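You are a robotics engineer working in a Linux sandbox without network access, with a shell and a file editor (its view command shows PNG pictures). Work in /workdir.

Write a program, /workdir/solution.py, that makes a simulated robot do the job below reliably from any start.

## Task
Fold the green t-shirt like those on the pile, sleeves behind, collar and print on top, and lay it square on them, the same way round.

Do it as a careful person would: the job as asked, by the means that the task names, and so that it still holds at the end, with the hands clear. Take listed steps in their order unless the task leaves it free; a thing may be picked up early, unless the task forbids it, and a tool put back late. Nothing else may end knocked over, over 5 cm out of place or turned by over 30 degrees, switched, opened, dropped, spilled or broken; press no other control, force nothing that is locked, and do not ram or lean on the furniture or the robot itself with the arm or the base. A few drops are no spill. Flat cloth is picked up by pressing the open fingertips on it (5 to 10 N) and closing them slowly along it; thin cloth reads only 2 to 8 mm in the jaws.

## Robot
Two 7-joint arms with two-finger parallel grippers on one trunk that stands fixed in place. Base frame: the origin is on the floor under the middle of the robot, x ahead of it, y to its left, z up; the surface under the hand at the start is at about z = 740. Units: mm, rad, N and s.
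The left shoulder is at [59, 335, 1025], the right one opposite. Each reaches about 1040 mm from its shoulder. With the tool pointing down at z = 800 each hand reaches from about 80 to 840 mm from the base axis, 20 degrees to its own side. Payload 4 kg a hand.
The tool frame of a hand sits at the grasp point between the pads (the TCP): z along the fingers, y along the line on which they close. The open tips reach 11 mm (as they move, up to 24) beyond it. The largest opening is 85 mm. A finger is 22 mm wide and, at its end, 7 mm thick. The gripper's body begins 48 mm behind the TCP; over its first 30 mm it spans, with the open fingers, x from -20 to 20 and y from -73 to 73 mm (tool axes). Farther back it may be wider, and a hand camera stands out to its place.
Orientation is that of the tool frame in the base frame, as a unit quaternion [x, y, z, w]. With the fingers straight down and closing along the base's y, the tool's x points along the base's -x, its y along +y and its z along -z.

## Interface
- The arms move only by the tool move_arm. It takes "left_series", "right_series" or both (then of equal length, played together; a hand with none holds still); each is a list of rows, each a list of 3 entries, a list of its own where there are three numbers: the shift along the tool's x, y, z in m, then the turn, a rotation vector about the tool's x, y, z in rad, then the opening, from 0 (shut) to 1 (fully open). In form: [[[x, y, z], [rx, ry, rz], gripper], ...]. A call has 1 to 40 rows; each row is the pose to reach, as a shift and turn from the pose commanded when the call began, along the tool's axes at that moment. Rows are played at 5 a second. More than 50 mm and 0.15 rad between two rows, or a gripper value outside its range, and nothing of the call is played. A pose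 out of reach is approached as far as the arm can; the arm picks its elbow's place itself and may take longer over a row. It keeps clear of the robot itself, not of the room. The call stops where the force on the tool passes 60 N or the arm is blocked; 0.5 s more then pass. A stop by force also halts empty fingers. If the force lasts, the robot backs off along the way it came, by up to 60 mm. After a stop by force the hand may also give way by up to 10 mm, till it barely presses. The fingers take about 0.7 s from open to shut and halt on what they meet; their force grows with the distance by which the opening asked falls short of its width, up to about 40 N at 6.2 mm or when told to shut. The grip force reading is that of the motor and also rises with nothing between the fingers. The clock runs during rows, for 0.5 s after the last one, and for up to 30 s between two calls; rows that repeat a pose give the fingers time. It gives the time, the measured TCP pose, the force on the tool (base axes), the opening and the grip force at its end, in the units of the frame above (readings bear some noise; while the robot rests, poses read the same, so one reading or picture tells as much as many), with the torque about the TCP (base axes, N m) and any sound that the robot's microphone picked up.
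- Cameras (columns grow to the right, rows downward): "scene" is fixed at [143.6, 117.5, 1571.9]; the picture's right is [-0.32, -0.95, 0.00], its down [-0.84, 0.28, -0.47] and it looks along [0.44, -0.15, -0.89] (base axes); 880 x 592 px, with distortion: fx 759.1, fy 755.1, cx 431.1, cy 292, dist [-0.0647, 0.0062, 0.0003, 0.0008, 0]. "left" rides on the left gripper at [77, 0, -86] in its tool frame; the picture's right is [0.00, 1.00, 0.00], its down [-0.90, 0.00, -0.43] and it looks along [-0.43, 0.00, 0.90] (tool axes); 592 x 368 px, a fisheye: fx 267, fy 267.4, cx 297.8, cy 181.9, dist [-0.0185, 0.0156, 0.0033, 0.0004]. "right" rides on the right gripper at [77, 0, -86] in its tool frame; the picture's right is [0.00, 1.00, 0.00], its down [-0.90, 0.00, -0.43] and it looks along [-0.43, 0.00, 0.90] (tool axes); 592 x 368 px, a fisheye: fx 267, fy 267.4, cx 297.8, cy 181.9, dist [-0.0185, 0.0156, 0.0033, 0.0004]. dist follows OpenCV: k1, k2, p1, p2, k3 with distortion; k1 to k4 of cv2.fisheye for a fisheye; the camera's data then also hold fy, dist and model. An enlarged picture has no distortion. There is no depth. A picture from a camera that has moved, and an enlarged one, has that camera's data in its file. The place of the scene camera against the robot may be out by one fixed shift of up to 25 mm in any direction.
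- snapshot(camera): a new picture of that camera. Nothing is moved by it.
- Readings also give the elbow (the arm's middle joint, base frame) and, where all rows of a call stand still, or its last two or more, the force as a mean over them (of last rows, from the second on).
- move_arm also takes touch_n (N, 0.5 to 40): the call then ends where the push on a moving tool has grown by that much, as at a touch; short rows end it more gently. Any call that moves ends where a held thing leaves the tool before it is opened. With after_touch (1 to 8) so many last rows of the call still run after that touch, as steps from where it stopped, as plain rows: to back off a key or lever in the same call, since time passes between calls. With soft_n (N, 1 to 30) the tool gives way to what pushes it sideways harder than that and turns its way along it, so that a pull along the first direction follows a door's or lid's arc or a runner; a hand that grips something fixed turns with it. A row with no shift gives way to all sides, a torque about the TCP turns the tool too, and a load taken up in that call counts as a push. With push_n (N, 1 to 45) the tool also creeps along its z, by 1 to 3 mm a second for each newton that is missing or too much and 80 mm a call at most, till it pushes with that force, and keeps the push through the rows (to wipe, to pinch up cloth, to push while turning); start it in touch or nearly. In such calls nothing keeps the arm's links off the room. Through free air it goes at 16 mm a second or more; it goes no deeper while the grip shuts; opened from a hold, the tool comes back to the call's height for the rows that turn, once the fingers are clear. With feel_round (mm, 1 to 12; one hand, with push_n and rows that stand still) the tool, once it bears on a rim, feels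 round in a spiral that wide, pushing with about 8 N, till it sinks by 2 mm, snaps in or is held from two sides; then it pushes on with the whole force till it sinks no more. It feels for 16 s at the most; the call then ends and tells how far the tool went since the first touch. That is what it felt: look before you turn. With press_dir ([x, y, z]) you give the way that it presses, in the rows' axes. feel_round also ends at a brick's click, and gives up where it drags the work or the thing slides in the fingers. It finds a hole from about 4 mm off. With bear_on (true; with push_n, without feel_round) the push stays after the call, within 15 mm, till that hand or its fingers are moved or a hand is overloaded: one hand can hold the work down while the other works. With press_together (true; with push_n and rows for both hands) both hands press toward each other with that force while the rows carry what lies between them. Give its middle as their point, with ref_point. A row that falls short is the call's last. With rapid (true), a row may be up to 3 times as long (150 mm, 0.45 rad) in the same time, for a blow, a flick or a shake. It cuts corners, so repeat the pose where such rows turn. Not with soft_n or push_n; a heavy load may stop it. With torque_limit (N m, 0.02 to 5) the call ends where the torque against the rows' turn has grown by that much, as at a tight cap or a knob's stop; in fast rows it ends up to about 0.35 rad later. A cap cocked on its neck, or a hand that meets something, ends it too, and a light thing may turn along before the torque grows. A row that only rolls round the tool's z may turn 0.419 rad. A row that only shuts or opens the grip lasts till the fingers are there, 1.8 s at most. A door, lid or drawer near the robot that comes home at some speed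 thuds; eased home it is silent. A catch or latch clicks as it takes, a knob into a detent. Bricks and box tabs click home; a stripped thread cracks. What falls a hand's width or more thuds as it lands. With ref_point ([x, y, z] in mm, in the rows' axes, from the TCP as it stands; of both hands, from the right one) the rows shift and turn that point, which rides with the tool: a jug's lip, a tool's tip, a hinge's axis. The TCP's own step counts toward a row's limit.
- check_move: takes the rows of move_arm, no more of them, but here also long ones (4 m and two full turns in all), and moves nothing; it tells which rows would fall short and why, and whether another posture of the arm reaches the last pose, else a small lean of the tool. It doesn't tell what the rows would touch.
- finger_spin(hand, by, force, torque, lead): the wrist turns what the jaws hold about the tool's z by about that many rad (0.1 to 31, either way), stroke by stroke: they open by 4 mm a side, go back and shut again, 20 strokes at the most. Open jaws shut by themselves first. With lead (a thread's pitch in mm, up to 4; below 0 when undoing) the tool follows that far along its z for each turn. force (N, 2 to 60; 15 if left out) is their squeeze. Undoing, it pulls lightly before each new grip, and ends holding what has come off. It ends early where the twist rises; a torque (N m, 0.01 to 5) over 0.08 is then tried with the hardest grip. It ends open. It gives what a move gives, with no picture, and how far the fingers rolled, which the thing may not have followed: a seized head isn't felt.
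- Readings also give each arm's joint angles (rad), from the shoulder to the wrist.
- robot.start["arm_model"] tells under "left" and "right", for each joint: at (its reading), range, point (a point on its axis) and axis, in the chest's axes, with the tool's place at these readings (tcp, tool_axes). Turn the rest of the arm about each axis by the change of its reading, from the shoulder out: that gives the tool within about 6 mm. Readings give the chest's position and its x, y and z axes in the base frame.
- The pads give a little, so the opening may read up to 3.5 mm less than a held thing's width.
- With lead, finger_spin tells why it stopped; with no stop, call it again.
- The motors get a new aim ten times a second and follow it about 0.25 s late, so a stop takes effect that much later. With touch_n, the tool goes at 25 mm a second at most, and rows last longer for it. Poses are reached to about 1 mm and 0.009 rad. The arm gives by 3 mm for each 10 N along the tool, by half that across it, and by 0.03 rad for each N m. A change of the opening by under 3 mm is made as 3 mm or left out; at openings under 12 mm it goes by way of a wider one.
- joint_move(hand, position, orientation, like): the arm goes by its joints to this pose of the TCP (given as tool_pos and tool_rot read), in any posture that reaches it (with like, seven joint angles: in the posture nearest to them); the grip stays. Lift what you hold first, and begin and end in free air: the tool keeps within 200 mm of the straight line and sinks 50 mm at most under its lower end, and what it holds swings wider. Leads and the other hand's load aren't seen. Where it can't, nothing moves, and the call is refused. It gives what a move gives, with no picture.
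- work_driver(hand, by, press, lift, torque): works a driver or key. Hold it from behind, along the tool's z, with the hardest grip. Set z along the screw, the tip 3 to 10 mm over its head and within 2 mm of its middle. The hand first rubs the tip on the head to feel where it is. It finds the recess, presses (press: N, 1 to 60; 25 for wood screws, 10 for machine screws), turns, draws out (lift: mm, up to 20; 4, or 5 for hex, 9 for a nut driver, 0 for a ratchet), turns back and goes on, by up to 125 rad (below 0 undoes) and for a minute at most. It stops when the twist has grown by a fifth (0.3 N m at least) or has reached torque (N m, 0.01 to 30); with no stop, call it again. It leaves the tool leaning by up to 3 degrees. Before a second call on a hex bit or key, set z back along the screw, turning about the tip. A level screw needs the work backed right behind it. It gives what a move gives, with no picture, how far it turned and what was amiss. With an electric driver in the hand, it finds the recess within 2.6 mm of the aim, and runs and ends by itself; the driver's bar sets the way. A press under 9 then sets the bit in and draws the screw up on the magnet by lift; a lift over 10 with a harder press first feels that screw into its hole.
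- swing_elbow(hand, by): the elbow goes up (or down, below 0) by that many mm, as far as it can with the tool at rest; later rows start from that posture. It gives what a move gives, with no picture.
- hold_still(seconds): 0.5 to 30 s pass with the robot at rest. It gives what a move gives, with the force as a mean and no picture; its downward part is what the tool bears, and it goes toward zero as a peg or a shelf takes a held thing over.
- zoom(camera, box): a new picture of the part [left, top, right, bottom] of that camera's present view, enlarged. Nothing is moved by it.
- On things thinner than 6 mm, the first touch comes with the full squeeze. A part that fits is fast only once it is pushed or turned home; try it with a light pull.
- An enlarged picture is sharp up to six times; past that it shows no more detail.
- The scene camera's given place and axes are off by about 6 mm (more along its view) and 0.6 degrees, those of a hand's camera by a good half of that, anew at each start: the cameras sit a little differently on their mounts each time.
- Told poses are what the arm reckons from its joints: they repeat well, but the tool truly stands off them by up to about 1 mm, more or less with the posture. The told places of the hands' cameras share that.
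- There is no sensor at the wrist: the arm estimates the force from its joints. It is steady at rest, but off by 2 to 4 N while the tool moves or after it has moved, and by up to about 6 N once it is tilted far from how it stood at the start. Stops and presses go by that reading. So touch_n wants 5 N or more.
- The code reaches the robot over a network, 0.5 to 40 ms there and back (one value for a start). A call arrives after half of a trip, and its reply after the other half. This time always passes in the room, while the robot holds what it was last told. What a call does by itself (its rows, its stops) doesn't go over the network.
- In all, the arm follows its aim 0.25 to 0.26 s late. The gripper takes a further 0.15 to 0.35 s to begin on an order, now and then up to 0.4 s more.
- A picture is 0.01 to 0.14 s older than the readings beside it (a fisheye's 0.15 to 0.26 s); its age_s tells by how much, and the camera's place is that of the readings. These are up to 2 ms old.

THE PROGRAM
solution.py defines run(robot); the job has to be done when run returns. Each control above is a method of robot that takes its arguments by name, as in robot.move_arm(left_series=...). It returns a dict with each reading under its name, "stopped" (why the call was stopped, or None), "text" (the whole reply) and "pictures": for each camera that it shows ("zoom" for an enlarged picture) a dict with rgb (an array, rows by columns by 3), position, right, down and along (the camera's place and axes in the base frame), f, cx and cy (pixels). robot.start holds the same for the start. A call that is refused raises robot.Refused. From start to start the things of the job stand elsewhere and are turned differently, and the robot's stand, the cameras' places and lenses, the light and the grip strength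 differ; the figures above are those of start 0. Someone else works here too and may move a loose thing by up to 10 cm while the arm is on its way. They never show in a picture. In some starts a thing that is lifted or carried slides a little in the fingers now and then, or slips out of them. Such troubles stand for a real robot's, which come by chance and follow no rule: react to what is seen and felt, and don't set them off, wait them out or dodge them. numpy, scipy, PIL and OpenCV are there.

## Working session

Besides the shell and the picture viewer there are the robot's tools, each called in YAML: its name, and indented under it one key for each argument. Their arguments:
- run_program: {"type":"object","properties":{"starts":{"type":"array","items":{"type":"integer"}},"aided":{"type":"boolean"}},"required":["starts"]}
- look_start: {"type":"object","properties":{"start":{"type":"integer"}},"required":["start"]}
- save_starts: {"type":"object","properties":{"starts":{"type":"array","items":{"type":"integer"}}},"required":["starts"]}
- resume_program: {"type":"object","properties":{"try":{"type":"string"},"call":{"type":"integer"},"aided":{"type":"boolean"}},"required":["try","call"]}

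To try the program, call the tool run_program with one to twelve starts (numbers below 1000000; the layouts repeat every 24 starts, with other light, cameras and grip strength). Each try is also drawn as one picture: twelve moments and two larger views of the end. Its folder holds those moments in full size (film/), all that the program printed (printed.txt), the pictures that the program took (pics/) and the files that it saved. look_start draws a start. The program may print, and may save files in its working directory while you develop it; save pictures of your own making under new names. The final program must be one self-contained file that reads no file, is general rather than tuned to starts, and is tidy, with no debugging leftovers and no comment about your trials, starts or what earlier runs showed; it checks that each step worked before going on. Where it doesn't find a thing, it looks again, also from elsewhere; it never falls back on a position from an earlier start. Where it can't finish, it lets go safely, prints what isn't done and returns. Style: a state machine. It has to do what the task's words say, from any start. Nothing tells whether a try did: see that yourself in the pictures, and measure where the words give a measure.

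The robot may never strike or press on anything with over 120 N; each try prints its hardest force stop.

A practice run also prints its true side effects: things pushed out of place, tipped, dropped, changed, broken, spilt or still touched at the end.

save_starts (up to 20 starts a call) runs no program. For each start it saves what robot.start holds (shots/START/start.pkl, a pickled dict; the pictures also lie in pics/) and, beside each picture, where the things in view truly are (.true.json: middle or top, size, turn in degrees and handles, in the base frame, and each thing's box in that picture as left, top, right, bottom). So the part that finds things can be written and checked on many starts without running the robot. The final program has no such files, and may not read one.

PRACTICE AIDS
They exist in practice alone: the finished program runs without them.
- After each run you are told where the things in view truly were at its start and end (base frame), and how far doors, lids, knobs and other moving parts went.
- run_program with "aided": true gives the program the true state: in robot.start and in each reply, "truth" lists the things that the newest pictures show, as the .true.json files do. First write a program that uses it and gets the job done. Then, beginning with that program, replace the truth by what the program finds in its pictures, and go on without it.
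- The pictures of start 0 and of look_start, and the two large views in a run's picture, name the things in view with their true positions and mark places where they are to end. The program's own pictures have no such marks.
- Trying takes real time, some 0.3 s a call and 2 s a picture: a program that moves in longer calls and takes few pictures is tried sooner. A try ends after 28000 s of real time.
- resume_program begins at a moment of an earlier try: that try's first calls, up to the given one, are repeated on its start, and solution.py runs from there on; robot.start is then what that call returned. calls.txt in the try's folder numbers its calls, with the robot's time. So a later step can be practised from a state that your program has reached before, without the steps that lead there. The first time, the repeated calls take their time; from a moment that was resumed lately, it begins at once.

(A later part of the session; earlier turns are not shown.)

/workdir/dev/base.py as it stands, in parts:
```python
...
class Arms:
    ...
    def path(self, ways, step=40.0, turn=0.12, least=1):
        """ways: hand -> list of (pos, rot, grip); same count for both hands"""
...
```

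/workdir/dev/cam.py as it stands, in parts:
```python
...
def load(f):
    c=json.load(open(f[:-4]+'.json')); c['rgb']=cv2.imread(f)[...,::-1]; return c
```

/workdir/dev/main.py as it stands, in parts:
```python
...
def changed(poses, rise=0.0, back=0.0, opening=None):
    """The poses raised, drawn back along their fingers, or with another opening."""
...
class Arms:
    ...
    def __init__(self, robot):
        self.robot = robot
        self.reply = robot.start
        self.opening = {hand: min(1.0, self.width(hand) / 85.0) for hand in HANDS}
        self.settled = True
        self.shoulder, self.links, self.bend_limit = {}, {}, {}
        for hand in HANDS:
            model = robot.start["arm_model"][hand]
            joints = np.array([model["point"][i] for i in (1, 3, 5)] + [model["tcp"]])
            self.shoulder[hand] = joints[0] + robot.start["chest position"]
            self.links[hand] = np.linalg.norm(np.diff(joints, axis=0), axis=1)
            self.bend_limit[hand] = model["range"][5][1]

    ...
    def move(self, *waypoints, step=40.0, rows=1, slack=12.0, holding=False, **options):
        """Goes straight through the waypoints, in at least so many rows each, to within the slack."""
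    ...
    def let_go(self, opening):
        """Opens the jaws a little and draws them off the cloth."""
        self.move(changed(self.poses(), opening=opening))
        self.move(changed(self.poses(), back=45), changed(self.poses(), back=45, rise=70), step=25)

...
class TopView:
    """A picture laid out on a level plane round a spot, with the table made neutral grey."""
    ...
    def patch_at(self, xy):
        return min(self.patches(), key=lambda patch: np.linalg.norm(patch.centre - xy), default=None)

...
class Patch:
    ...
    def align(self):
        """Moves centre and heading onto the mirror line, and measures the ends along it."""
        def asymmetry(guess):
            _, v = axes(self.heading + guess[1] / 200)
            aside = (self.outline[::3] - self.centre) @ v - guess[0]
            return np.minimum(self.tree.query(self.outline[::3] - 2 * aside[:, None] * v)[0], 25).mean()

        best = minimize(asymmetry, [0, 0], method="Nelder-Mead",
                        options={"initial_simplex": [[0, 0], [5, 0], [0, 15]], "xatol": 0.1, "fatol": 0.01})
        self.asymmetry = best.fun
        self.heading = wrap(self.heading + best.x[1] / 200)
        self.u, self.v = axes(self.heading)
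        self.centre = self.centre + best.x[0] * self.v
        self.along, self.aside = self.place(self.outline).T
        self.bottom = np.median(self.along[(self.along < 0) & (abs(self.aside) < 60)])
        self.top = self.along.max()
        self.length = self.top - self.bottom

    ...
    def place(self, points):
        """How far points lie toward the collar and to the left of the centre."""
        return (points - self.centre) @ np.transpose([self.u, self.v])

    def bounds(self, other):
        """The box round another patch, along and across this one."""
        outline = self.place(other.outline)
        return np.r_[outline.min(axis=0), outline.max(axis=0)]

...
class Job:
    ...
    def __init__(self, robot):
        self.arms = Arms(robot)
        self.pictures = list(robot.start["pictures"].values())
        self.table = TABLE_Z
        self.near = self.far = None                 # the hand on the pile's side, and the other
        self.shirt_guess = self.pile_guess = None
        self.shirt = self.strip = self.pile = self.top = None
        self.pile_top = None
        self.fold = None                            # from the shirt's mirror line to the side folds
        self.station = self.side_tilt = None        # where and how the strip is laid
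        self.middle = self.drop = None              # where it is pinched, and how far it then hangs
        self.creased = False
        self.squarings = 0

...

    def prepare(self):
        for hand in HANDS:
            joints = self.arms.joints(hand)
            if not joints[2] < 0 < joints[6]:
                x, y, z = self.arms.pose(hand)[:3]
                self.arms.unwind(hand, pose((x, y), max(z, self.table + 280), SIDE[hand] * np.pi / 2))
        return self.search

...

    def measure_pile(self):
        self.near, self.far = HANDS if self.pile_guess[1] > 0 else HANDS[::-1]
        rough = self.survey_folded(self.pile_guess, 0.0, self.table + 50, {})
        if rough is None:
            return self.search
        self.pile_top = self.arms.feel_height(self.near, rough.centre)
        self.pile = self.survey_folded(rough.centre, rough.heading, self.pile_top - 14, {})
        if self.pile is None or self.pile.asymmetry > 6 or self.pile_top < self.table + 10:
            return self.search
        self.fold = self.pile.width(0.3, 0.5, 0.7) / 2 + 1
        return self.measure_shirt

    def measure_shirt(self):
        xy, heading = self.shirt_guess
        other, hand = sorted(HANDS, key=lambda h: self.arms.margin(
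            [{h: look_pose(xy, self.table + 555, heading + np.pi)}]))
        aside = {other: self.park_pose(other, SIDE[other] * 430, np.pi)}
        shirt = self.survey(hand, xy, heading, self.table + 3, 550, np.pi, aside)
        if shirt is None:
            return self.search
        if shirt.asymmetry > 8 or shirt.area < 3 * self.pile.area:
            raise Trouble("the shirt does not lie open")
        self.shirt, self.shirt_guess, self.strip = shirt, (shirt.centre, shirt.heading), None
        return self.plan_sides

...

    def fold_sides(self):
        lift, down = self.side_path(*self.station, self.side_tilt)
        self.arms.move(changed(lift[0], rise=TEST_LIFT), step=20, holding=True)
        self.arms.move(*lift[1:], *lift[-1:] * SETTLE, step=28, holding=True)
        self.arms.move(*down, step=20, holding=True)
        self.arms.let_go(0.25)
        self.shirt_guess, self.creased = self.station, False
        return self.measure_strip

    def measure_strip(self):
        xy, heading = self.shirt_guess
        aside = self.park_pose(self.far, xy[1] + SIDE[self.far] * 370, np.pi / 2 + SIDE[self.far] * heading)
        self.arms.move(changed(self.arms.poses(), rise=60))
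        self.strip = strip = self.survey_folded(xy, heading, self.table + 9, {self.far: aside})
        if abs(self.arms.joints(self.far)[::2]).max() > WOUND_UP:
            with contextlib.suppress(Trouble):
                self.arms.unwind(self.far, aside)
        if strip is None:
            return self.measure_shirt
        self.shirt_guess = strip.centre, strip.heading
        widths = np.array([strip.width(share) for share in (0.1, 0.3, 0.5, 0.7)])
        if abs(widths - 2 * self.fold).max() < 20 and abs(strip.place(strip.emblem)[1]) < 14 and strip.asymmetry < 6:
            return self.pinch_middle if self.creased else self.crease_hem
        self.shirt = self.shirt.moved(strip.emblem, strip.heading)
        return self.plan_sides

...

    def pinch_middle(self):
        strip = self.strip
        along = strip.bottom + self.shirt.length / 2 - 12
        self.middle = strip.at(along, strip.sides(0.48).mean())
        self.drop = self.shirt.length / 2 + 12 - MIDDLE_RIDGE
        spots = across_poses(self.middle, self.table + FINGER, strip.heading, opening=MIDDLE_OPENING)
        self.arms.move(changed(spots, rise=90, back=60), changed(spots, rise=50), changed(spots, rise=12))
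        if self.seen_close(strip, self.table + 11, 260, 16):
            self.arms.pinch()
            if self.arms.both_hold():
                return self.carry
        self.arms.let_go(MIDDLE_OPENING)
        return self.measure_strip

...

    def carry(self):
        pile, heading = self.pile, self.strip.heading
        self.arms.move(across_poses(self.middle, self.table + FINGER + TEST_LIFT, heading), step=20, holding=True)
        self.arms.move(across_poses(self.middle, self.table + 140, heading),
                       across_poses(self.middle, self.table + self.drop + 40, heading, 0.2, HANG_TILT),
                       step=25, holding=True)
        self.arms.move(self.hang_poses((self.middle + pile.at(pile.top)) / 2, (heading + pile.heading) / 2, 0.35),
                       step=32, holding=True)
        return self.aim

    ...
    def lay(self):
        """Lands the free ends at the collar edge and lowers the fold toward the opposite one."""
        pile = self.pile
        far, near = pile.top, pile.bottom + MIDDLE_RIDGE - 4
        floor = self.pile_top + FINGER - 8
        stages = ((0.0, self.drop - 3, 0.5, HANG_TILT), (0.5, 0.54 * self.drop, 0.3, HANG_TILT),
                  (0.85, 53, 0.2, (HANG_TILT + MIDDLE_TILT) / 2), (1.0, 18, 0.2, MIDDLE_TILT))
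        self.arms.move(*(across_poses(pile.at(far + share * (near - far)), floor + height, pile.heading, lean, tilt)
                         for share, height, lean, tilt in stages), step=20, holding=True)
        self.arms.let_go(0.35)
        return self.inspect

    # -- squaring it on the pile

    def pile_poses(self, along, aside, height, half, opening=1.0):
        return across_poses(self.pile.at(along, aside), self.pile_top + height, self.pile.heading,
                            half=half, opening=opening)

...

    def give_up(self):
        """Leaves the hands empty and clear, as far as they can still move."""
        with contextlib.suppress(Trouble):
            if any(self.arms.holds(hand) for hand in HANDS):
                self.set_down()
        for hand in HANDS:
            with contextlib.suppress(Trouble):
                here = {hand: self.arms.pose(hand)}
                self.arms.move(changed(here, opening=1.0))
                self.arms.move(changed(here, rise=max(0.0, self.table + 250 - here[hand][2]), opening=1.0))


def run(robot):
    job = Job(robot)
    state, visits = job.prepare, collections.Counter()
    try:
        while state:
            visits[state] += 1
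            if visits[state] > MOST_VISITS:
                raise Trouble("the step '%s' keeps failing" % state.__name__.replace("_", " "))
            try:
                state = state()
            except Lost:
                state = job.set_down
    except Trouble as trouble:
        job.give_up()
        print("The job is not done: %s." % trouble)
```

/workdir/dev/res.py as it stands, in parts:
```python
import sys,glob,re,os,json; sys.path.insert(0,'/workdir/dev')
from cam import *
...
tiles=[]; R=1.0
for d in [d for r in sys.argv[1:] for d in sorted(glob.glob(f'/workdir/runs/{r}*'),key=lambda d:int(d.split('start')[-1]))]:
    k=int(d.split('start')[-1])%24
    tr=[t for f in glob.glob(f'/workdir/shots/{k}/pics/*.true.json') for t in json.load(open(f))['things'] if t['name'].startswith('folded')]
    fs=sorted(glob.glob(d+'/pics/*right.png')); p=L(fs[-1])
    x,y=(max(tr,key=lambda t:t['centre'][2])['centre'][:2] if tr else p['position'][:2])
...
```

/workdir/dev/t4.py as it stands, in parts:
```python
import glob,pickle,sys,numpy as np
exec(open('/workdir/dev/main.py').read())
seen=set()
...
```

```bash
cd /workdir; python3 - <<'E'
s=open('dev/main.py').read()
def rep(a,b,n=1):
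    global s
    assert s.count(a)==n,(a,s.count(a))
    s=s.replace(a,b)
rep('''        self.arms.move(changed(spots, rise=90, back=60), changed(spots, rise=50), changed(spots, rise=12))
''','''        self.arms.move(changed(spots, rise=65, back=30), slack=np.inf)
        self.arms.move(changed(spots, rise=50), changed(spots, rise=12))
''')
rep('''        self.bottom = np.median(self.along[(self.along < 0) & (abs(self.aside) < 60)])
''','''        ends = self.along[abs(self.aside) < 60]
        self.bottom = np.median(ends[ends <= ends.mean()])
''')
rep('''    def prepare(self):
''','''    def prepare(self):
        """Turns round an arm that stands with its elbow in or its wrist wound the wrong way."""
''')
rep('''    def measure_pile(self):
''','''    def measure_pile(self):
        """Takes the pile's height by touch, then its place, heading and size from above."""
''')
rep('''    def measure_shirt(self):
''','''    def measure_shirt(self):
        """Looks at the open shirt with the hand that has more room to do so."""
''')
rep('''    def fold_sides(self):
''','''    def fold_sides(self):
        """Lifts the shirt by its left fold line and lays it down with both sides underneath."""
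''')
rep('''    def measure_strip(self):
''','''    def measure_strip(self):
        """Checks that the strip is as wide as the pile, with the print in its middle."""
''')
rep('''    def pinch_middle(self):
''','''    def pinch_middle(self):
        """Takes all layers across the strip, a little nearer to the hem than to the collar."""
''')
rep('''    def carry(self):
''','''    def carry(self):
        """Lifts the strip till it hangs in half and turns it toward the pile."""
''')
rep('''    def pile_poses(self, along, aside, height, half, opening=1.0):
''','''    def pile_poses(self, along, aside, height, half, opening=1.0):
        """The hands on either side of a spot over the pile."""
''')
rep('''        """Leaves the hands empty and clear, as far as they can still move."""
''','''        """Leaves the hands empty and clear, as far as they can still move, and tells what is left."""
''')
rep('''    def give_up(self):''','''    def give_up(self, reason):''')
rep('''                self.arms.move(changed(here, rise=max(0.0, self.table + 250 - here[hand][2]), opening=1.0))
''','''                self.arms.move(changed(here, rise=max(0.0, self.table + 250 - here[hand][2]), opening=1.0))
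        undone = "squared on the pile" if self.laid else "folded and laid on the pile"
        print("The shirt has not been %s: %s." % (undone, reason))
''')
rep('''        job.give_up()
        print("The job is not done: %s." % trouble)
''','''        job.give_up(trouble)
''')
rep('''        self.creased = False
''','''        self.creased = self.laid = False
''')
rep('''        self.arms.let_go(0.35)
''','''        self.arms.let_go(0.35)
        self.laid = True
''')
open('dev/main.py','w').write(s)
E
awk 'length>120{print FILENAME": "FNR": "length}' dev/main.py; sed -n 1,60p dev/main.py; echo ......; sed -n '/^class Job/,$p' dev/main.py
```

```text
"""Fold a flat T-shirt like those on the pile and lay it on them.

Both hands pinch the shirt along one fold line, lift it and lay it down in an S, which
puts both sides with their sleeves underneath.  They crease the folds at the hem, pinch
the strip across its middle, so that it hangs in half, lay it on the pile with the collar
half on top, and tuck and pat it square.  Units are mm and rad, in the base frame.
"""
import collections
import contextlib
import copy
import itertools

import cv2
import numpy as np
from scipy.optimize import minimize
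from scipy.spatial import cKDTree
from scipy.spatial.transform import Rotation

HANDS = ("left", "right")
SIDE = {"left": 1.0, "right": -1.0}
TABLE_Z = 740.0
DOWN = Rotation.from_quat([0, 1, 0, 0])
CAMERA_IN_TOOL = np.array([77.0, 0.0, -86.0])
POSTURE = [-0.3, 0.45, -0.8, 1.5, 0.35, 1.35, 1.0]      # elbow out, wrist free to turn
WOUND_UP = 1.9          # a rolling joint that is turned further may run into its end
FINGER = 24.0           # shut fingertips beyond the TCP
PRESS_N = 7.0
EMPTY_WIDTH = 1.5       # jaws that read less than this hold nothing
TEST_LIFT = 35.0        # cloth that slips out this low can be pinched again
MOST_VISITS = 5         # to any one state

SEAM_MARGIN = 19.0      # from the shoulder seam and the hem to the first pinches
SIDE_OPENING = 0.5
SIDE_RIDGE = 18.0       # depth of the cloth in the jaws
LANDING = 12.0          # cloth that the bend of the far fold takes up
LEAD = 28.0             # the hands run ahead of the sleeve, so that it trails smoothly
MIDDLE_OPENING = 0.65
MIDDLE_RIDGE = 20.0
MIDDLE_HALF = 40.0      # inboard, so that the jaws also bear the flaps and sleeves
MIDDLE_TILT = 0.7       # the wrists stay apart and the far arm reaches the pile
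HANG_TILT = 0.8         # the jaws hold the outer corners of the hanging fold up
SETTLE = 8              # rows in which the hanging cloth stops swinging
CREASE_TILT = 0.45
CREASES = (0.13, 0.19, 0.255)       # shares of the strip's length, from the hem
PATS = (0.28, 0.5, 0.7)             # shares of the pile's length
PAT_INSET = 18.0
TOLERANCE = 20.0        # of the finished edges and print against the pile's


class Trouble(Exception):
    """A step did not work."""


class Lost(Trouble):
    """A hand no longer holds the cloth."""


# ---------------------------------------------------------------- poses
# A pose is [x, y, z, yaw, lean, tilt, opening].  With all angles zero the fingers point
# down and close along y; lean swings them along that line, tilt toward the camera.
......
class Job:
    """Each state does one step, checks it and returns the next state."""

    def __init__(self, robot):
        self.arms = Arms(robot)
        self.pictures = list(robot.start["pictures"].values())
        self.table = TABLE_Z
        self.near = self.far = None                 # the hand on the pile's side, and the other
        self.shirt_guess = self.pile_guess = None
        self.shirt = self.strip = self.pile = self.top = None
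        self.pile_top = None
        self.fold = None                            # from the shirt's mirror line to the side folds
        self.station = self.side_tilt = None        # where and how the strip is laid
        self.middle = self.drop = None              # where it is pinched, and how far it then hangs
        self.creased = self.laid = False
        self.squarings = 0

    # -- looking

    def park_pose(self, hand, y, yaw=np.pi / 2):
        """Out of the way, and far enough from the shoulder for the arm to keep its posture."""
        return pose((520, y), self.table + 240, SIDE[hand] * yaw, opening=1.0)

    def survey(self, hand, xy, heading, z, distance, turn, other):
        """Measures the garment at height z near xy from straight above, centring the view on it."""
        for _ in range(4):
            self.arms.move({hand: look_pose(xy, z + distance, heading + SIDE[hand] * turn), **other}, slack=np.inf)
            patch = TopView(self.arms.picture(hand), z, xy, 0.85 * distance, distance / 330).patch_at(xy)
            if patch is None:
                return None
            if patch.heading is not None:
                patch.align()
                centred = np.linalg.norm(patch.centre - xy) < 0.09 * distance and abs(patch.heading - heading) < 0.15
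                if patch.whole and centred:
                    return patch
                heading = np.clip(patch.heading, -1.3, 1.3)
            xy = patch.centre
        return None

    def survey_folded(self, xy, heading, z, other):
        """Strip and pile get the same view, so that the camera's own error cancels between them."""
        return self.survey(self.near, xy, heading, z, 345, np.pi / 2, other)

    def seen_close(self, patch, z, radius, most):
        """The patch moved onto the cloth edges that the lowered hands see, or None if it is further off."""
        edges = np.vstack([TopView(self.arms.picture(hand), z, self.arms.pose(hand), radius, 1.5).edges()
                           for hand in HANDS])
        if len(edges) < 60:
            return None
        fitted, misfit = patch.fitted(edges)
        return fitted if misfit < 9 and np.linalg.norm(fitted.outline - patch.outline, axis=1).mean() < most else None

    def prepare(self):
        """Turns round an arm that stands with its elbow in or its wrist wound the wrong way."""
        for hand in HANDS:
            joints = self.arms.joints(hand)
            if not joints[2] < 0 < joints[6]:
                x, y, z = self.arms.pose(hand)[:3]
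                self.arms.unwind(hand, pose((x, y), max(z, self.table + 280), SIDE[hand] * np.pi / 2))
        return self.search

    def search(self):
        """Finds shirt and pile roughly, in the pictures at hand and then from overviews."""
        for x, y in (480, 250), (380, 380), (600, 150), (None, None):
            patches = sorted((patch for picture in self.pictures
                              for patch in TopView(picture, self.table, (450, 0), 750, 4.0).patches(10000)
                              if 150 < patch.centre[0] < 750), key=lambda patch: -patch.area)
            self.pictures = []
            apart = [patch for patch in patches if np.linalg.norm(patch.centre - patches[0].centre) > 300]
            if apart:
                self.shirt_guess = patches[0].centre, np.clip(patches[0].heading or 0.0, -0.5, 0.5)
                self.pile_guess = apart[0].centre
                return self.measure_pile
            if x is not None:
                overview = {hand: look_pose((x, side * y), self.table + 500, 0.0) for hand, side in SIDE.items()}
                self.arms.move(overview, slack=np.inf)
                self.pictures = [self.arms.picture(camera) for camera in ("scene",) + HANDS]
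        raise Trouble("the shirt and the pile were not both found")

    def measure_pile(self):
        """Takes the pile's height by touch, then its place, heading and size from above."""
        self.near, self.far = HANDS if self.pile_guess[1] > 0 else HANDS[::-1]
        rough = self.survey_folded(self.pile_guess, 0.0, self.table + 50, {})
        if rough is None:
            return self.search
        self.pile_top = self.arms.feel_height(self.near, rough.centre)
        self.pile = self.survey_folded(rough.centre, rough.heading, self.pile_top - 14, {})
        if self.pile is None or self.pile.asymmetry > 6 or self.pile_top < self.table + 10:
            return self.search
        self.fold = self.pile.width(0.3, 0.5, 0.7) / 2 + 1
        return self.measure_shirt

    def measure_shirt(self):
        """Looks at the open shirt with the hand that has more room to do so."""
        xy, heading = self.shirt_guess
        other, hand = sorted(HANDS, key=lambda h: self.arms.margin(
            [{h: look_pose(xy, self.table + 555, heading + np.pi)}]))
        aside = {other: self.park_pose(other, SIDE[other] * 430, np.pi)}
        shirt = self.survey(hand, xy, heading, self.table + 3, 550, np.pi, aside)
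        if shirt is None:
            return self.search
        if shirt.asymmetry > 8 or shirt.area < 3 * self.pile.area:
            raise Trouble("the shirt does not lie open")
        self.shirt, self.shirt_guess, self.strip = shirt, (shirt.centre, shirt.heading), None
        return self.plan_sides

    # -- folding the sides behind

    def side_path(self, centre, heading, tilt):
        """Waypoints from the pinch on the left fold line to a strip with this centre and heading."""
        shirt, fold = self.shirt, self.fold
        shoulder = shirt.along[(abs(abs(shirt.aside) - fold) < 3) & (shirt.along > 0)].mean()
        half = (shoulder - shirt.bottom) / 2 - SEAM_MARGIN
        start = shirt.at((shoulder + shirt.bottom) / 2, fold - (8 if self.strip else 0))
        hanging = fold + np.ptp(shirt.aside) / 2 - SIDE_RIDGE
        body = 2 * fold - SIDE_RIDGE + LANDING / 2
        touch = SIDE_RIDGE + 2 * body - hanging
        floor = self.table + FINGER
        _, v = axes(heading)

        def lay(inward, height, lean):
            """The fingertips this far inside the strip's left edge and above the table."""
            spot = centre + (fold - inward + FINGER * np.sin(lean)) * v
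            return along_poses(spot, self.table + height + FINGER * np.cos(lean), heading, half + 1.5, lean, tilt)

        over = centre + (fold - touch + 8) * v
        lift = [along_poses(start, floor, shirt.heading, half, 0.0, tilt),
                along_poses(start - 20 * shirt.v, floor + 100, shirt.heading, half + 1.5, 0.1, tilt)]
        for share in 0.25, 0.6, 1.0:
            lift.append(along_poses((1 - share) * (start - 50 * shirt.v) + share * over,
                                    floor + 140 + share * (hanging - 120),
                                    shirt.heading + share * (heading - shirt.heading), half + 1.5, 0.25, tilt))
        down = [lay(touch - 5, hanging + 10, 0.25), lay(touch + 40 + LEAD, hanging - 40, 0.25),
                lay(SIDE_RIDGE + body + 4, body - 4, 0.25), lay(SIDE_RIDGE + 0.53 * body, 0.58 * body, 0.35),
                lay(SIDE_RIDGE + 35, 34, 0.55), lay(SIDE_RIDGE, 17, 0.6)]
        return lift, down

    def plan_sides(self):
        """Chooses where the strip is to lie, so that both arms have room for every step."""
        nearest = min(self.shirt.outline[:, 0].min(), self.pile.outline[:, 0].min())
        plans = []
        for tilt in 0.0, 0.25, 0.5:
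            for x, y, heading in itertools.product(range(460, 601, 20), range(-60, 181, 30), (0.6, 0.75, 0.9)):
                centre, (u, v) = np.array([x, y], float), axes(heading)
                corners = np.array([centre + a * self.shirt.length / 2 * u + b * self.fold * v
                                    for a in (-1, 1) for b in (-1, 1)])
                if corners[:, 0].min() < nearest + 10 or self.pile.tree.query(corners)[0].min() < 90:
                    continue
                lift, down = self.side_path(centre, heading, tilt)
                middle = across_poses(centre, self.table + FINGER, heading)
                later = self.arms.margin(lift[2:] + down + [middle])
                plans.append((min(later, self.arms.margin(lift[:2]) + 40), later, x, y, heading, tilt))
            if plans and max(plans)[0] > 45:
                break
        if not plans or max(plans)[0] < 10:
            raise Trouble("the shirt is out of reach")
        *_, x, y, heading, self.side_tilt = max(plans)
        self.station = np.array([x, y], float), heading
        return self.pinch_side

    def side_spots(self, rise):
        return changed(self.side_path(*self.station, self.side_tilt)[0][0], rise=rise, opening=SIDE_OPENING)

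    def pinch_side(self):
        """Takes the left fold line at shoulder and hem, on the open shirt or on a poor strip."""
        self.arms.move(self.side_spots(110), self.side_spots(16))
        seen = self.seen_close(self.strip or self.shirt, self.table + (11 if self.strip else 4), 150, 30)
        if seen:
            self.shirt = self.shirt.moved(seen.emblem, seen.heading)
            self.arms.move(self.side_spots(14), self.side_spots(6))
            self.arms.pinch()
            if self.arms.both_hold():
                self.table = self.arms.pose("right")[2] - FINGER - 2
                return self.fold_sides
        self.arms.let_go(SIDE_OPENING)
        return self.measure_strip if self.strip else self.measure_shirt

    def fold_sides(self):
        """Lifts the shirt by its left fold line and lays it down with both sides underneath."""
        lift, down = self.side_path(*self.station, self.side_tilt)
        self.arms.move(changed(lift[0], rise=TEST_LIFT), step=20, holding=True)
        self.arms.move(*lift[1:], *lift[-1:] * SETTLE, step=28, holding=True)
        self.arms.move(*down, step=20, holding=True)
        self.arms.let_go(0.25)
        self.shirt_guess, self.creased = self.station, False
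        return self.measure_strip

    def measure_strip(self):
        """Checks that the strip is as wide as the pile, with the print in its middle."""
        xy, heading = self.shirt_guess
        aside = self.park_pose(self.far, xy[1] + SIDE[self.far] * 370, np.pi / 2 + SIDE[self.far] * heading)
        self.arms.move(changed(self.arms.poses(), rise=60))
        self.strip = strip = self.survey_folded(xy, heading, self.table + 9, {self.far: aside})
        if abs(self.arms.joints(self.far)[::2]).max() > WOUND_UP:
            with contextlib.suppress(Trouble):
                self.arms.unwind(self.far, aside)
        if strip is None:
            return self.measure_shirt
        self.shirt_guess = strip.centre, strip.heading
        widths = np.array([strip.width(share) for share in (0.1, 0.3, 0.5, 0.7)])
        if abs(widths - 2 * self.fold).max() < 20 and abs(strip.place(strip.emblem)[1]) < 14 and strip.asymmetry < 6:
            return self.pinch_middle if self.creased else self.crease_hem
        self.shirt = self.shirt.moved(strip.emblem, strip.heading)
        return self.plan_sides

    def crease_hem(self):
        """Presses the folds of the short flaps at the hem, which would spring open when they hang."""
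        strip = self.strip
        spots = [across_poses(strip.at(strip.bottom + share * strip.length, strip.sides(share).mean()),
                              self.table + 23, strip.heading, 0.0, CREASE_TILT, strip.width(share) / 2 - 8, 1.0)
                 for share in CREASES]
        self.arms.pat(spots, 30)
        self.creased = True
        return self.measure_strip

    # -- folding in half onto the pile

    def pinch_middle(self):
        """Takes all layers across the strip, a little nearer to the hem than to the collar."""
        strip = self.strip
        along = strip.bottom + self.shirt.length / 2 - 12
        self.middle = strip.at(along, strip.sides(0.48).mean())
        self.drop = self.shirt.length / 2 + 12 - MIDDLE_RIDGE
        spots = across_poses(self.middle, self.table + FINGER, strip.heading, opening=MIDDLE_OPENING)
        self.arms.move(changed(spots, rise=65, back=30), slack=np.inf)
        self.arms.move(changed(spots, rise=50), changed(spots, rise=12))
        if self.seen_close(strip, self.table + 11, 260, 16):
            self.arms.pinch()
            if self.arms.both_hold():
                return self.carry
        self.arms.let_go(MIDDLE_OPENING)
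        return self.measure_strip

    def hang_poses(self, xy, heading, lean):
        """The hands high enough for the halved strip to clear the pile."""
        return across_poses(xy, self.pile_top + self.drop + 46, heading, lean, HANG_TILT)

    def carry(self):
        """Lifts the strip till it hangs in half and turns it toward the pile."""
        pile, heading = self.pile, self.strip.heading
        self.arms.move(across_poses(self.middle, self.table + FINGER + TEST_LIFT, heading), step=20, holding=True)
        self.arms.move(across_poses(self.middle, self.table + 140, heading),
                       across_poses(self.middle, self.table + self.drop + 40, heading, 0.2, HANG_TILT),
                       step=25, holding=True)
        self.arms.move(self.hang_poses((self.middle + pile.at(pile.top)) / 2, (heading + pile.heading) / 2, 0.35),
                       step=32, holding=True)
        return self.aim

    def aim(self):
        """Hangs the strip over the pile's collar edge and looks whether the pile is still there."""
        pile = self.pile
        for along in pile.top, pile.bottom + 50:
            over = self.hang_poses(pile.at(along), pile.heading, 0.5)
            self.arms.move(over, over, step=32, holding=True)
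            views = [TopView(self.arms.picture(hand), self.pile_top - 3, pile.centre, 190, 1.2) for hand in HANDS]
            unhidden = abs(pile.place(views[0].xy)[..., 0] - along) > 50
            found = [emblem for emblem in (view.emblem(unhidden) for view in views) if emblem is not None]
            if found:
                emblem = np.mean(found, axis=0)
                if along > 0 and np.linalg.norm(emblem - pile.emblem) < 14:
                    return self.lay
                self.pile = pile.moved(emblem, pile.heading)
                return self.aim
        raise Trouble("the pile is no longer to be seen")

    def lay(self):
        """Lands the free ends at the collar edge and lowers the fold toward the opposite one."""
        pile = self.pile
        far, near = pile.top, pile.bottom + MIDDLE_RIDGE - 4
        floor = self.pile_top + FINGER - 8
        stages = ((0.0, self.drop - 3, 0.5, HANG_TILT), (0.5, 0.54 * self.drop, 0.3, HANG_TILT),
                  (0.85, 53, 0.2, (HANG_TILT + MIDDLE_TILT) / 2), (1.0, 18, 0.2, MIDDLE_TILT))
        self.arms.move(*(across_poses(pile.at(far + share * (near - far)), floor + height, pile.heading, lean, tilt)
                         for share, height, lean, tilt in stages), step=20, holding=True)
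        self.arms.let_go(0.35)
        self.laid = True
        return self.inspect

    # -- squaring it on the pile

    def pile_poses(self, along, aside, height, half, opening=1.0):
        """The hands on either side of a spot over the pile."""
        return across_poses(self.pile.at(along, aside), self.pile_top + height, self.pile.heading,
                            half=half, opening=opening)

    def inspect(self):
        """Compares the top of the stack with the pile as it was."""
        pile = self.pile
        aside = {self.far: self.park_pose(self.far, pile.centre[1] + SIDE[self.far] * 480)}
        self.arms.move(aside, slack=np.inf)
        self.top = self.survey_folded(pile.centre, pile.heading, self.pile_top + 18, aside)
        if self.top is None:
            raise Trouble("the shirt does not lie on the pile with its print up")
        off = pile.place(self.top.emblem) - pile.place(pile.emblem)
        worst = max(abs(pile.bounds(self.top) - pile.bounds(pile)).max(), abs(off).max())
        if self.squarings and worst < TOLERANCE and (abs(off[1]) < 12 or self.squarings > 1):
            return self.finish
        if self.squarings > 2 or worst > 3 * TOLERANCE:
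            raise Trouble("the shirt lies on the pile, but not square on it")
        return self.centre_collar if abs(off[1]) > 8 else self.tuck

    def centre_collar(self):
        """Slides the upper half under light fingertips till its print lies over the pile's."""
        along, aside = self.pile.place(self.top.emblem)
        shift = np.clip(self.pile.place(self.pile.emblem)[1] - aside, -30, 30)
        self.arms.move(*(self.pile_poses(along + 15, aside, height, 62) for height in (160, 72, 28)))
        self.arms.press(self.arms.poses(), rows=5)
        height = self.arms.pose(self.near)[2] + 5 - self.pile_top
        slid = self.pile_poses(along + 15, aside + shift, height, 62)
        self.arms.move(self.pile_poses(along + 15, aside, height, 62), slid, step=5)
        self.arms.move(changed(slid, rise=70))
        return self.tuck

    def tuck(self):
        """Pushes the side folds in from both sides, just above the pile."""
        half = self.fold + 1
        self.arms.move(self.pile_poses(70, 0, 110, half + 55, 0.5))
        for share in 0.85, 0.5:
            along = self.pile.bottom + share * self.pile.length
            outside = self.pile_poses(along, 0, 26, half + 45, 0.5)
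            inside = self.pile_poses(along, 0, 26, half, 0.5)
            self.arms.move(outside)
            self.arms.move(inside, inside, changed(outside, rise=5), step=10)
        self.arms.move(changed(outside, rise=70))
        return self.pat

    def pat(self):
        """Presses the side folds flat."""
        self.arms.pat([self.pile_poses(self.pile.bottom + share * self.pile.length, 0, 28, self.fold - PAT_INSET)
                       for share in PATS], 44)
        self.squarings += 1
        return self.inspect

    # -- ending

    def finish(self):
        print("The shirt is folded and lies square on the pile.")
        return None

    def set_down(self):
        """Lowers whatever the hands still hold onto the free table and lets go."""
        poses = self.arms.poses()
        middle = np.mean(list(poses.values()), axis=0)
        if middle[2] > self.table + 180:
            for p in poses.values():
                p[:2] += self.station[0] - middle[:2]
            with contextlib.suppress(Trouble):
                self.arms.move(poses, step=25)
            self.shirt_guess = self.station
        self.arms.lower(self.table + FINGER + 10)
        self.arms.let_go(SIDE_OPENING)
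        return self.measure_strip if self.strip else self.measure_shirt

    def give_up(self, reason):
        """Leaves the hands empty and clear, as far as they can still move, and tells what is left."""
        with contextlib.suppress(Trouble):
            if any(self.arms.holds(hand) for hand in HANDS):
                self.set_down()
        for hand in HANDS:
            with contextlib.suppress(Trouble):
                here = {hand: self.arms.pose(hand)}
                self.arms.move(changed(here, opening=1.0))
                self.arms.move(changed(here, rise=max(0.0, self.table + 250 - here[hand][2]), opening=1.0))
        undone = "squared on the pile" if self.laid else "folded and laid on the pile"
        print("The shirt has not been %s: %s." % (undone, reason))


def run(robot):
    job = Job(robot)
    state, visits = job.prepare, collections.Counter()
    try:
        while state:
            visits[state] += 1
            if visits[state] > MOST_VISITS:
                raise Trouble("the step '%s' keeps failing" % state.__name__.replace("_", " "))
            try:
                state = state()
            except Lost:
                state = job.set_down
    except Trouble as trouble:
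        job.give_up(trouble)
```

```bash
cd /workdir; python3 - <<'E'
s=open('dev/main.py').read()
def rep(a,b,n=1):
    global s
    assert s.count(a)==n,(a,s.count(a))
    s=s.replace(a,b)
rep("self.arms.move(*down, step=20, holding=True)","self.arms.move(*down, step=20)")
rep("for share, height, lean, tilt in stages), step=20, holding=True)","for share, height, lean, tilt in stages), step=20)")
open('dev/main.py','w').write(s)
E
cp dev/main.py solution.py; python3 -c "import ast;ast.parse(open('/workdir/solution.py').read())"; grep -n "open(\|pickle\|truth" solution.py; wc -l solution.py
```

```text
787 solution.py
```

run_program:
  starts: [3000,3001,3002,3003,3004,3005,3006,3007,3008,3009,3010,3011]

```text
start 3000: the program ran to its end; ended at 202 s after 113 calls; force stops 0; side effects: none; picture: runs/027_start3000/film.png
truly, at the start (base frame, mm): green t-shirt middle [532.0, -47.0, 742.0], its own corners (two of the hem, then the upper outer ends) [[297.0, 115.0, 742.0], [304.0, -218.0, 742.0], [652.0, -297.0, 742.0], [642.0, 208.0, 743.0]], the middle of its top edge [735.0, -43.0, 742.0], 100% lying open; folded green t-shirt middle [421.0, -449.0, 792.0], turned -90.0 degrees; folded green t-shirt middle [427.0, -455.0, 771.0], turned -89.0 degrees; folded green t-shirt middle [430.0, -451.0, 750.0], turned -91.0 degrees
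truly, at the end (base frame, mm): green t-shirt middle [414.0, -443.0, 814.0], its own corners (two of the hem, then the upper outer ends) [[508.0, -387.0, 807.0], [513.0, -474.0, 809.0], [460.0, -431.0, 810.0], [478.0, -454.0, 814.0]], the middle of its top edge [526.0, -459.0, 805.0], 28% lying open; folded green t-shirt middle [420.0, -443.0, 792.0], turned -89.0 degrees; folded green t-shirt middle [426.0, -449.0, 771.0], turned -88.0 degrees; folded green t-shirt middle [430.0, -445.0, 750.0], turned -90.0 degrees
The shirt is folded and lies square on the pile.

start 3001: the program ran to its end; ended at 151 s after 85 calls; force stops 0; side effects: none; picture: runs/027_start3001/film.png
truly, at the start (base frame, mm): green t-shirt middle [513.0, 56.0, 742.0], its own corners (two of the hem, then the upper outer ends) [[284.0, 226.0, 742.0], [279.0, -107.0, 742.0], [624.0, -198.0, 743.0], [632.0, 307.0, 743.0]], the middle of its top edge [716.0, 53.0, 742.0], 100% lying open; folded green t-shirt middle [371.0, -399.0, 792.0], turned -90.0 degrees; folded green t-shirt middle [377.0, -405.0, 771.0], turned -89.0 degrees; folded green t-shirt middle [380.0, -400.0, 750.0], turned -91.0 degrees
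truly, at the end (base frame, mm): green t-shirt middle [362.0, -396.0, 814.0], its own corners (two of the hem, then the upper outer ends) [[449.0, -363.0, 808.0], [454.0, -414.0, 813.0], [419.0, -377.0, 817.0], [425.0, -420.0, 826.0]], the middle of its top edge [476.0, -401.0, 804.0], 28% lying open; folded green t-shirt middle [371.0, -399.0, 792.0], turned -90.0 degrees; folded green t-shirt middle [377.0, -405.0, 771.0], turned -89.0 degrees; folded green t-shirt middle [380.0, -400.0, 750.0], turned -91.0 degrees
The shirt is folded and lies square on the pile.

start 3002: the program ran to its end; ended at 157 s after 86 calls; force stops 0; side effects: none; picture: runs/027_start3002/film.png
truly, at the start (base frame, mm): green t-shirt middle [544.0, 74.0, 742.0], its own corners (two of the hem, then the upper outer ends) [[297.0, 216.0, 742.0], [331.0, -116.0, 742.0], [684.0, -165.0, 743.0], [632.0, 337.0, 743.0]], the middle of its top edge [746.0, 95.0, 742.0], 100% lying open; folded green t-shirt middle [471.0, -399.0, 792.0], turned -90.0 degrees; folded green t-shirt middle [477.0, -405.0, 771.0], turned -89.0 degrees; folded green t-shirt middle [480.0, -400.0, 750.0], turned -91.0 degrees
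truly, at the end (base frame, mm): green t-shirt middle [460.0, -396.0, 814.0], its own corners (two of the hem, then the upper outer ends) [[566.0, -366.0, 808.0], [555.0, -405.0, 814.0], [510.0, -371.0, 814.0], [500.0, -450.0, 824.0]], the middle of its top edge [567.0, -405.0, 808.0], 26% lying open; folded green t-shirt middle [471.0, -399.0, 792.0], turned -90.0 degrees; folded green t-shirt middle [477.0, -405.0, 771.0], turned -89.0 degrees; folded green t-shirt middle [480.0, -400.0, 750.0], turned -91.0 degrees
The shirt is folded and lies square on the pile.

start 3003: the program ran to its end; ended at 157 s after 86 calls; force stops 0; side effects: none; picture: runs/027_start3003/film.png
truly, at the start (base frame, mm): green t-shirt middle [465.0, 83.0, 742.0], its own corners (two of the hem, then the upper outer ends) [[205.0, 201.0, 742.0], [271.0, -126.0, 742.0], [627.0, -141.0, 743.0], [528.0, 353.0, 743.0]], the middle of its top edge [664.0, 123.0, 742.0], 100% lying open; folded green t-shirt middle [371.0, -399.0, 792.0], turned -90.0 degrees; folded green t-shirt middle [377.0, -405.0, 771.0], turned -89.0 degrees; folded green t-shirt middle [380.0, -401.0, 750.0], turned -91.0 degrees
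truly, at the end (base frame, mm): green t-shirt middle [359.0, -395.0, 818.0], its own corners (two of the hem, then the upper outer ends) [[448.0, -368.0, 812.0], [430.0, -419.0, 814.0], [422.0, -402.0, 818.0], [417.0, -430.0, 835.0]], the middle of its top edge [468.0, -403.0, 804.0], 27% lying open; folded green t-shirt middle [371.0, -399.0, 792.0], turned -90.0 degrees; folded green t-shirt middle [377.0, -405.0, 771.0], turned -89.0 degrees; folded green t-shirt middle [380.0, -401.0, 750.0], turned -91.0 degrees
The shirt is folded and lies square on the pile.

start 3004: the program ran to its end; ended at 153 s after 88 calls; force stops 0; side effects: none; picture: runs/027_start3004/film.png
truly, at the start (base frame, mm): green t-shirt middle [516.0, 60.0, 742.0], its own corners (two of the hem, then the upper outer ends) [[295.0, 240.0, 742.0], [275.0, -92.0, 742.0], [615.0, -199.0, 743.0], [646.0, 305.0, 743.0]], the middle of its top edge [719.0, 48.0, 742.0], 100% lying open; folded green t-shirt middle [371.0, -399.0, 792.0], turned -90.0 degrees; folded green t-shirt middle [377.0, -405.0, 771.0], turned -89.0 degrees; folded green t-shirt middle [380.0, -400.0, 750.0], turned -91.0 degrees
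truly, at the end (base frame, mm): green t-shirt middle [367.0, -394.0, 815.0], its own corners (two of the hem, then the upper outer ends) [[480.0, -355.0, 813.0], [474.0, -426.0, 811.0], [425.0, -376.0, 810.0], [409.0, -449.0, 828.0]], the middle of its top edge [471.0, -396.0, 815.0], 26% lying open; folded green t-shirt middle [371.0, -399.0, 792.0], turned -90.0 degrees; folded green t-shirt middle [377.0, -405.0, 771.0], turned -89.0 degrees; folded green t-shirt middle [380.0, -400.0, 750.0], turned -91.0 degrees
The shirt is folded and lies square on the pile.

start 3005: the program ran to its end; ended at 150 s after 88 calls; force stops 0; side effects: none; picture: runs/027_start3005/film.png
truly, at the start (base frame, mm): green t-shirt middle [491.0, 35.0, 742.0], its own corners (two of the hem, then the upper outer ends) [[278.0, 224.0, 742.0], [243.0, -107.0, 742.0], [579.0, -228.0, 743.0], [632.0, 274.0, 743.0]], the middle of its top edge [693.0, 13.0, 742.0], 100% lying open; folded green t-shirt middle [371.0, -399.0, 792.0], turned -90.0 degrees; folded green t-shirt middle [377.0, -405.0, 771.0], turned -89.0 degrees; folded green t-shirt middle [380.0, -400.0, 750.0], turned -91.0 degrees
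truly, at the end (base frame, mm): green t-shirt middle [360.0, -394.0, 815.0], its own corners (two of the hem, then the upper outer ends) [[455.0, -371.0, 819.0], [447.0, -412.0, 812.0], [421.0, -393.0, 828.0], [409.0, -432.0, 826.0]], the middle of its top edge [467.0, -390.0, 806.0], 27% lying open; folded green t-shirt middle [371.0, -399.0, 792.0], turned -90.0 degrees; folded green t-shirt middle [380.0, -400.0, 750.0], turned -91.0 degrees
The shirt is folded and lies square on the pile.

start 3006: the program ran to its end; ended at 165 s after 89 calls; force stops 0; side effects: none; picture: runs/027_start3006/film.png
truly, at the start (base frame, mm): green t-shirt middle [545.0, 120.0, 742.0], its own corners (two of the hem, then the upper outer ends) [[334.0, 312.0, 742.0], [296.0, -18.0, 742.0], [630.0, -144.0, 743.0], [688.0, 358.0, 743.0]], the middle of its top edge [747.0, 97.0, 742.0], 100% lying open; folded green t-shirt middle [421.0, -349.0, 792.0], turned -90.0 degrees; folded green t-shirt middle [427.0, -355.0, 771.0], turned -89.0 degrees; folded green t-shirt middle [430.0, -351.0, 750.0], turned -91.0 degrees
truly, at the end (base frame, mm): green t-shirt middle [410.0, -346.0, 816.0], its own corners (two of the hem, then the upper outer ends) [[505.0, -318.0, 814.0], [503.0, -358.0, 810.0], [450.0, -345.0, 812.0], [455.0, -397.0, 827.0]], the middle of its top edge [520.0, -355.0, 804.0], 27% lying open; folded green t-shirt middle [421.0, -349.0, 792.0], turned -90.0 degrees; folded green t-shirt middle [427.0, -355.0, 771.0], turned -89.0 degrees; folded green t-shirt middle [430.0, -351.0, 750.0], turned -91.0 degrees
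The shirt is folded and lies square on the pile.

start 3007: the program ran to its end; ended at 157 s after 85 calls; force stops 0; side effects: none; picture: runs/027_start3007/film.png
truly, at the start (base frame, mm): green t-shirt middle [546.0, 90.0, 742.0], its own corners (two of the hem, then the upper outer ends) [[369.0, 314.0, 742.0], [277.0, -6.0, 742.0], [587.0, -184.0, 743.0], [726.0, 301.0, 743.0]], the middle of its top edge [741.0, 34.0, 742.0], 100% lying open; folded green t-shirt middle [421.0, -349.0, 792.0], turned -90.0 degrees; folded green t-shirt middle [427.0, -355.0, 771.0], turned -89.0 degrees; folded green t-shirt middle [430.0, -351.0, 750.0], turned -91.0 degrees
truly, at the end (base frame, mm): green t-shirt middle [416.0, -345.0, 815.0], its own corners (two of the hem, then the upper outer ends) [[505.0, -316.0, 819.0], [497.0, -378.0, 818.0], [468.0, -318.0, 812.0], [479.0, -375.0, 825.0]], the middle of its top edge [526.0, -354.0, 804.0], 28% lying open; folded green t-shirt middle [421.0, -349.0, 792.0], turned -90.0 degrees; folded green t-shirt middle [427.0, -355.0, 771.0], turned -89.0 degrees; folded green t-shirt middle [430.0, -351.0, 750.0], turned -91.0 degrees
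The shirt is folded and lies square on the pile.

start 3008: the program ran to its end; ended at 186 s after 94 calls; force stops 0; side effects: none; picture: runs/027_start3008/film.png
truly, at the start (base frame, mm): green t-shirt middle [447.0, 37.0, 742.0], its own corners (two of the hem, then the upper outer ends) [[211.0, 198.0, 742.0], [220.0, -135.0, 742.0], [569.0, -212.0, 743.0], [555.0, 293.0, 743.0]], the middle of its top edge [650.0, 43.0, 742.0], 100% lying open; folded green t-shirt middle [371.0, -349.0, 792.0], turned -90.0 degrees; folded green t-shirt middle [377.0, -355.0, 771.0], turned -89.0 degrees; fusilli box middle [837.0, 530.0, 832.0], turned -99.0 degrees; folded green t-shirt middle [380.0, -350.0, 750.0], turned -91.0 degrees
truly, at the end (base frame, mm): green t-shirt middle [356.0, -341.0, 816.0], its own corners (two of the hem, then the upper outer ends) [[444.0, -300.0, 807.0], [436.0, -350.0, 813.0], [402.0, -309.0, 823.0], [418.0, -363.0, 826.0]], the middle of its top edge [471.0, -344.0, 804.0], 27% lying open; folded green t-shirt middle [370.0, -350.0, 792.0], turned -90.0 degrees; folded green t-shirt middle [376.0, -356.0, 771.0], turned -89.0 degrees; folded green t-shirt middle [380.0, -352.0, 750.0], turned -91.0 degrees
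The shirt is folded and lies square on the pile.

start 3009: the program ran to its end; ended at 154 s after 85 calls; force stops 0; side effects: none; picture: runs/027_start3009/film.png
truly, at the start (base frame, mm): green t-shirt middle [481.0, 81.0, 742.0], its own corners (two of the hem, then the upper outer ends) [[279.0, 283.0, 742.0], [226.0, -46.0, 742.0], [554.0, -186.0, 743.0], [635.0, 312.0, 743.0]], the middle of its top edge [681.0, 48.0, 742.0], 100% lying open; folded green t-shirt middle [371.0, -399.0, 792.0], turned -90.0 degrees; folded green t-shirt middle [377.0, -405.0, 771.0], turned -89.0 degrees; folded green t-shirt middle [380.0, -400.0, 750.0], turned -91.0 degrees
truly, at the end (base frame, mm): green t-shirt middle [365.0, -395.0, 816.0], its own corners (two of the hem, then the upper outer ends) [[464.0, -373.0, 808.0], [446.0, -416.0, 818.0], [418.0, -391.0, 814.0], [422.0, -424.0, 830.0]], the middle of its top edge [474.0, -392.0, 804.0], 28% lying open; folded green t-shirt middle [371.0, -399.0, 792.0], turned -90.0 degrees; folded green t-shirt middle [377.0, -405.0, 771.0], turned -89.0 degrees; folded green t-shirt middle [380.0, -400.0, 750.0], turned -91.0 degrees
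The shirt is folded and lies square on the pile.

start 3010: the program ran to its end; ended at 149 s after 85 calls; force stops 0; side effects: none; picture: runs/027_start3010/film.png
truly, at the start (base frame, mm): green t-shirt middle [465.0, 26.0, 742.0], its own corners (two of the hem, then the upper outer ends) [[218.0, 168.0, 742.0], [251.0, -163.0, 742.0], [604.0, -214.0, 743.0], [554.0, 288.0, 743.0]], the middle of its top edge [667.0, 46.0, 742.0], 100% lying open; folded green t-shirt middle [371.0, -449.0, 792.0], turned -90.0 degrees; folded green t-shirt middle [377.0, -455.0, 771.0], turned -89.0 degrees; folded green t-shirt middle [380.0, -451.0, 750.0], turned -91.0 degrees
truly, at the end (base frame, mm): green t-shirt middle [363.0, -447.0, 816.0], its own corners (two of the hem, then the upper outer ends) [[450.0, -417.0, 820.0], [447.0, -476.0, 813.0], [411.0, -421.0, 817.0], [419.0, -485.0, 831.0]], the middle of its top edge [477.0, -454.0, 804.0], 27% lying open; folded green t-shirt middle [371.0, -449.0, 792.0], turned -90.0 degrees; folded green t-shirt middle [377.0, -455.0, 771.0], turned -89.0 degrees; folded green t-shirt middle [380.0, -451.0, 750.0], turned -91.0 degrees
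The shirt is folded and lies square on the pile.

start 3011: the program ran to its end; ended at 167 s after 89 calls; force stops 0; side effects: none; picture: runs/027_start3011/film.png
truly, at the start (base frame, mm): green t-shirt middle [456.0, 51.0, 742.0], its own corners (two of the hem, then the upper outer ends) [[211.0, 197.0, 742.0], [239.0, -135.0, 742.0], [592.0, -191.0, 743.0], [549.0, 312.0, 743.0]], the middle of its top edge [658.0, 67.0, 742.0], 100% lying open; folded green t-shirt middle [371.0, -399.0, 792.0], turned -90.0 degrees; folded green t-shirt middle [377.0, -405.0, 771.0], turned -89.0 degrees; fusilli box middle [837.0, 480.0, 832.0], turned -99.0 degrees; folded green t-shirt middle [380.0, -401.0, 750.0], turned -91.0 degrees
truly, at the end (base frame, mm): green t-shirt middle [363.0, -395.0, 816.0], its own corners (two of the hem, then the upper outer ends) [[467.0, -364.0, 808.0], [456.0, -420.0, 811.0], [431.0, -386.0, 820.0], [400.0, -451.0, 831.0]], the middle of its top edge [472.0, -387.0, 804.0], 27% lying open; folded green t-shirt middle [371.0, -399.0, 792.0], turned -90.0 degrees; folded green t-shirt middle [377.0, -405.0, 771.0], turned -89.0 degrees; folded green t-shirt middle [380.0, -401.0, 750.0], turned -91.0 degrees
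The shirt is folded and lies square on the pile.
```

```bash
cd /workdir; cat > dev/meas.py <<'E'
import sys,glob,json,os; sys.path.insert(0,'/workdir/dev')
from cam import load
exec(open('/workdir/dev/main.py').read())
def L(f):
    p=load(f); p={k:(np.array(v) if isinstance(v,list) else v) for k,v in p.items()}
    p['rgb']=cv2.imread(f)[...,::-1].copy(); return p
for d in [d for r in sys.argv[1:] for d in sorted(glob.glob(f'/workdir/runs/{r}*'))]:
    k=int(d.split('start')[-1])%24
    tr=[t for f in glob.glob(f'/workdir/shots/{k}/pics/*.true.json') for t in json.load(open(f))['things'] if t['name'].startswith('folded')]
    c=np.array(max(tr,key=lambda t:t['centre'][2])['centre'][:2],float)
    ps=[L(f) for f in sorted(glob.glob(d+'/pics/*right.png'))[1:]]
    over=[np.linalg.norm(p['position'][:2]-c)<45 for p in ps]
    i=over.index(True)
    while over[i+1]: i+=1
    def P(p,z):
        q=TopView(p,z,c,290,1.0).patch_at(c); q.align(); return q
    a,b=P(ps[i],789),P(ps[-1],821)
    A,B=a.bounds(a),a.bounds(b)
    (_,_),(w,h),_=cv2.minAreaRect(b.outline.astype(np.float32))
    hull=cv2.convexHull(a.outline.astype(np.float32))
    out=max(-cv2.pointPolygonTest(hull,(float(x),float(y)),True) for x,y in b.outline)
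    box=max((A[:2]-B[:2]).max(),(B[2:]-A[2:]).max())
    print(os.path.basename(d),'edges',(B-A).round().astype(int),'dsize',((B[2:]-B[:2])-(A[2:]-A[:2])).round().astype(int),'print',(a.place(b.emblem)-a.place(a.emblem)).round().astype(int),
          'turn %.1f fill %.2f beyond box %.0f hull %.0f'%(np.degrees(b.heading-a.heading),b.area/w/h,box,out))
E
python3 dev/meas.py 027; python3 dev/res.py 027
```

```text
027_start3000 edges [ 1 -2  3 19] dsize [ 2 20] print [ 4 -6] turn 2.5 fill 0.87 beyond box 19 hull 19
027_start3001 edges [-1 -7  3 10] dsize [ 4 17] print [ 6 -5] turn 1.3 fill 0.88 beyond box 10 hull 10
027_start3002 edges [ 0 -3  1  0] dsize [1 3] print [ 0 -6] turn -1.3 fill 0.90 beyond box 3 hull 7
027_start3003 edges [-3  0  1  5] dsize [4 5] print [ 4 -6] turn 2.8 fill 0.88 beyond box 5 hull 8
027_start3004 edges [ 7 -1  3  4] dsize [-4  5] print [2 2] turn -0.6 fill 0.89 beyond box 4 hull 8
027_start3005 edges [-2 -1 -3  7] dsize [-1  8] print [3 6] turn 0.5 fill 0.90 beyond box 7 hull 10
027_start3006 edges [ 0 -3  0  2] dsize [0 6] print [ 3 -5] turn -0.0 fill 0.89 beyond box 3 hull 9
027_start3007 edges [ 6 -5  4 11] dsize [-2 16] print [ 8 -8] turn -0.3 fill 0.86 beyond box 11 hull 11
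027_start3008 edges [-6  6  2  9] dsize [7 3] print [ 6 -3] turn 0.7 fill 0.89 beyond box 9 hull 10
027_start3009 edges [ 6 -2  7  7] dsize [1 9] print [ 7 -5] turn 3.9 fill 0.90 beyond box 7 hull 7
027_start3010 edges [ 0 -2  8  5] dsize [7 7] print [ 8 -6] turn -0.3 fill 0.90 beyond box 8 hull 12
027_start3011 edges [ 2 -4  0  2] dsize [-2  7] print [5 8] turn -1.7 fill 0.89 beyond box 4 hull 7
```

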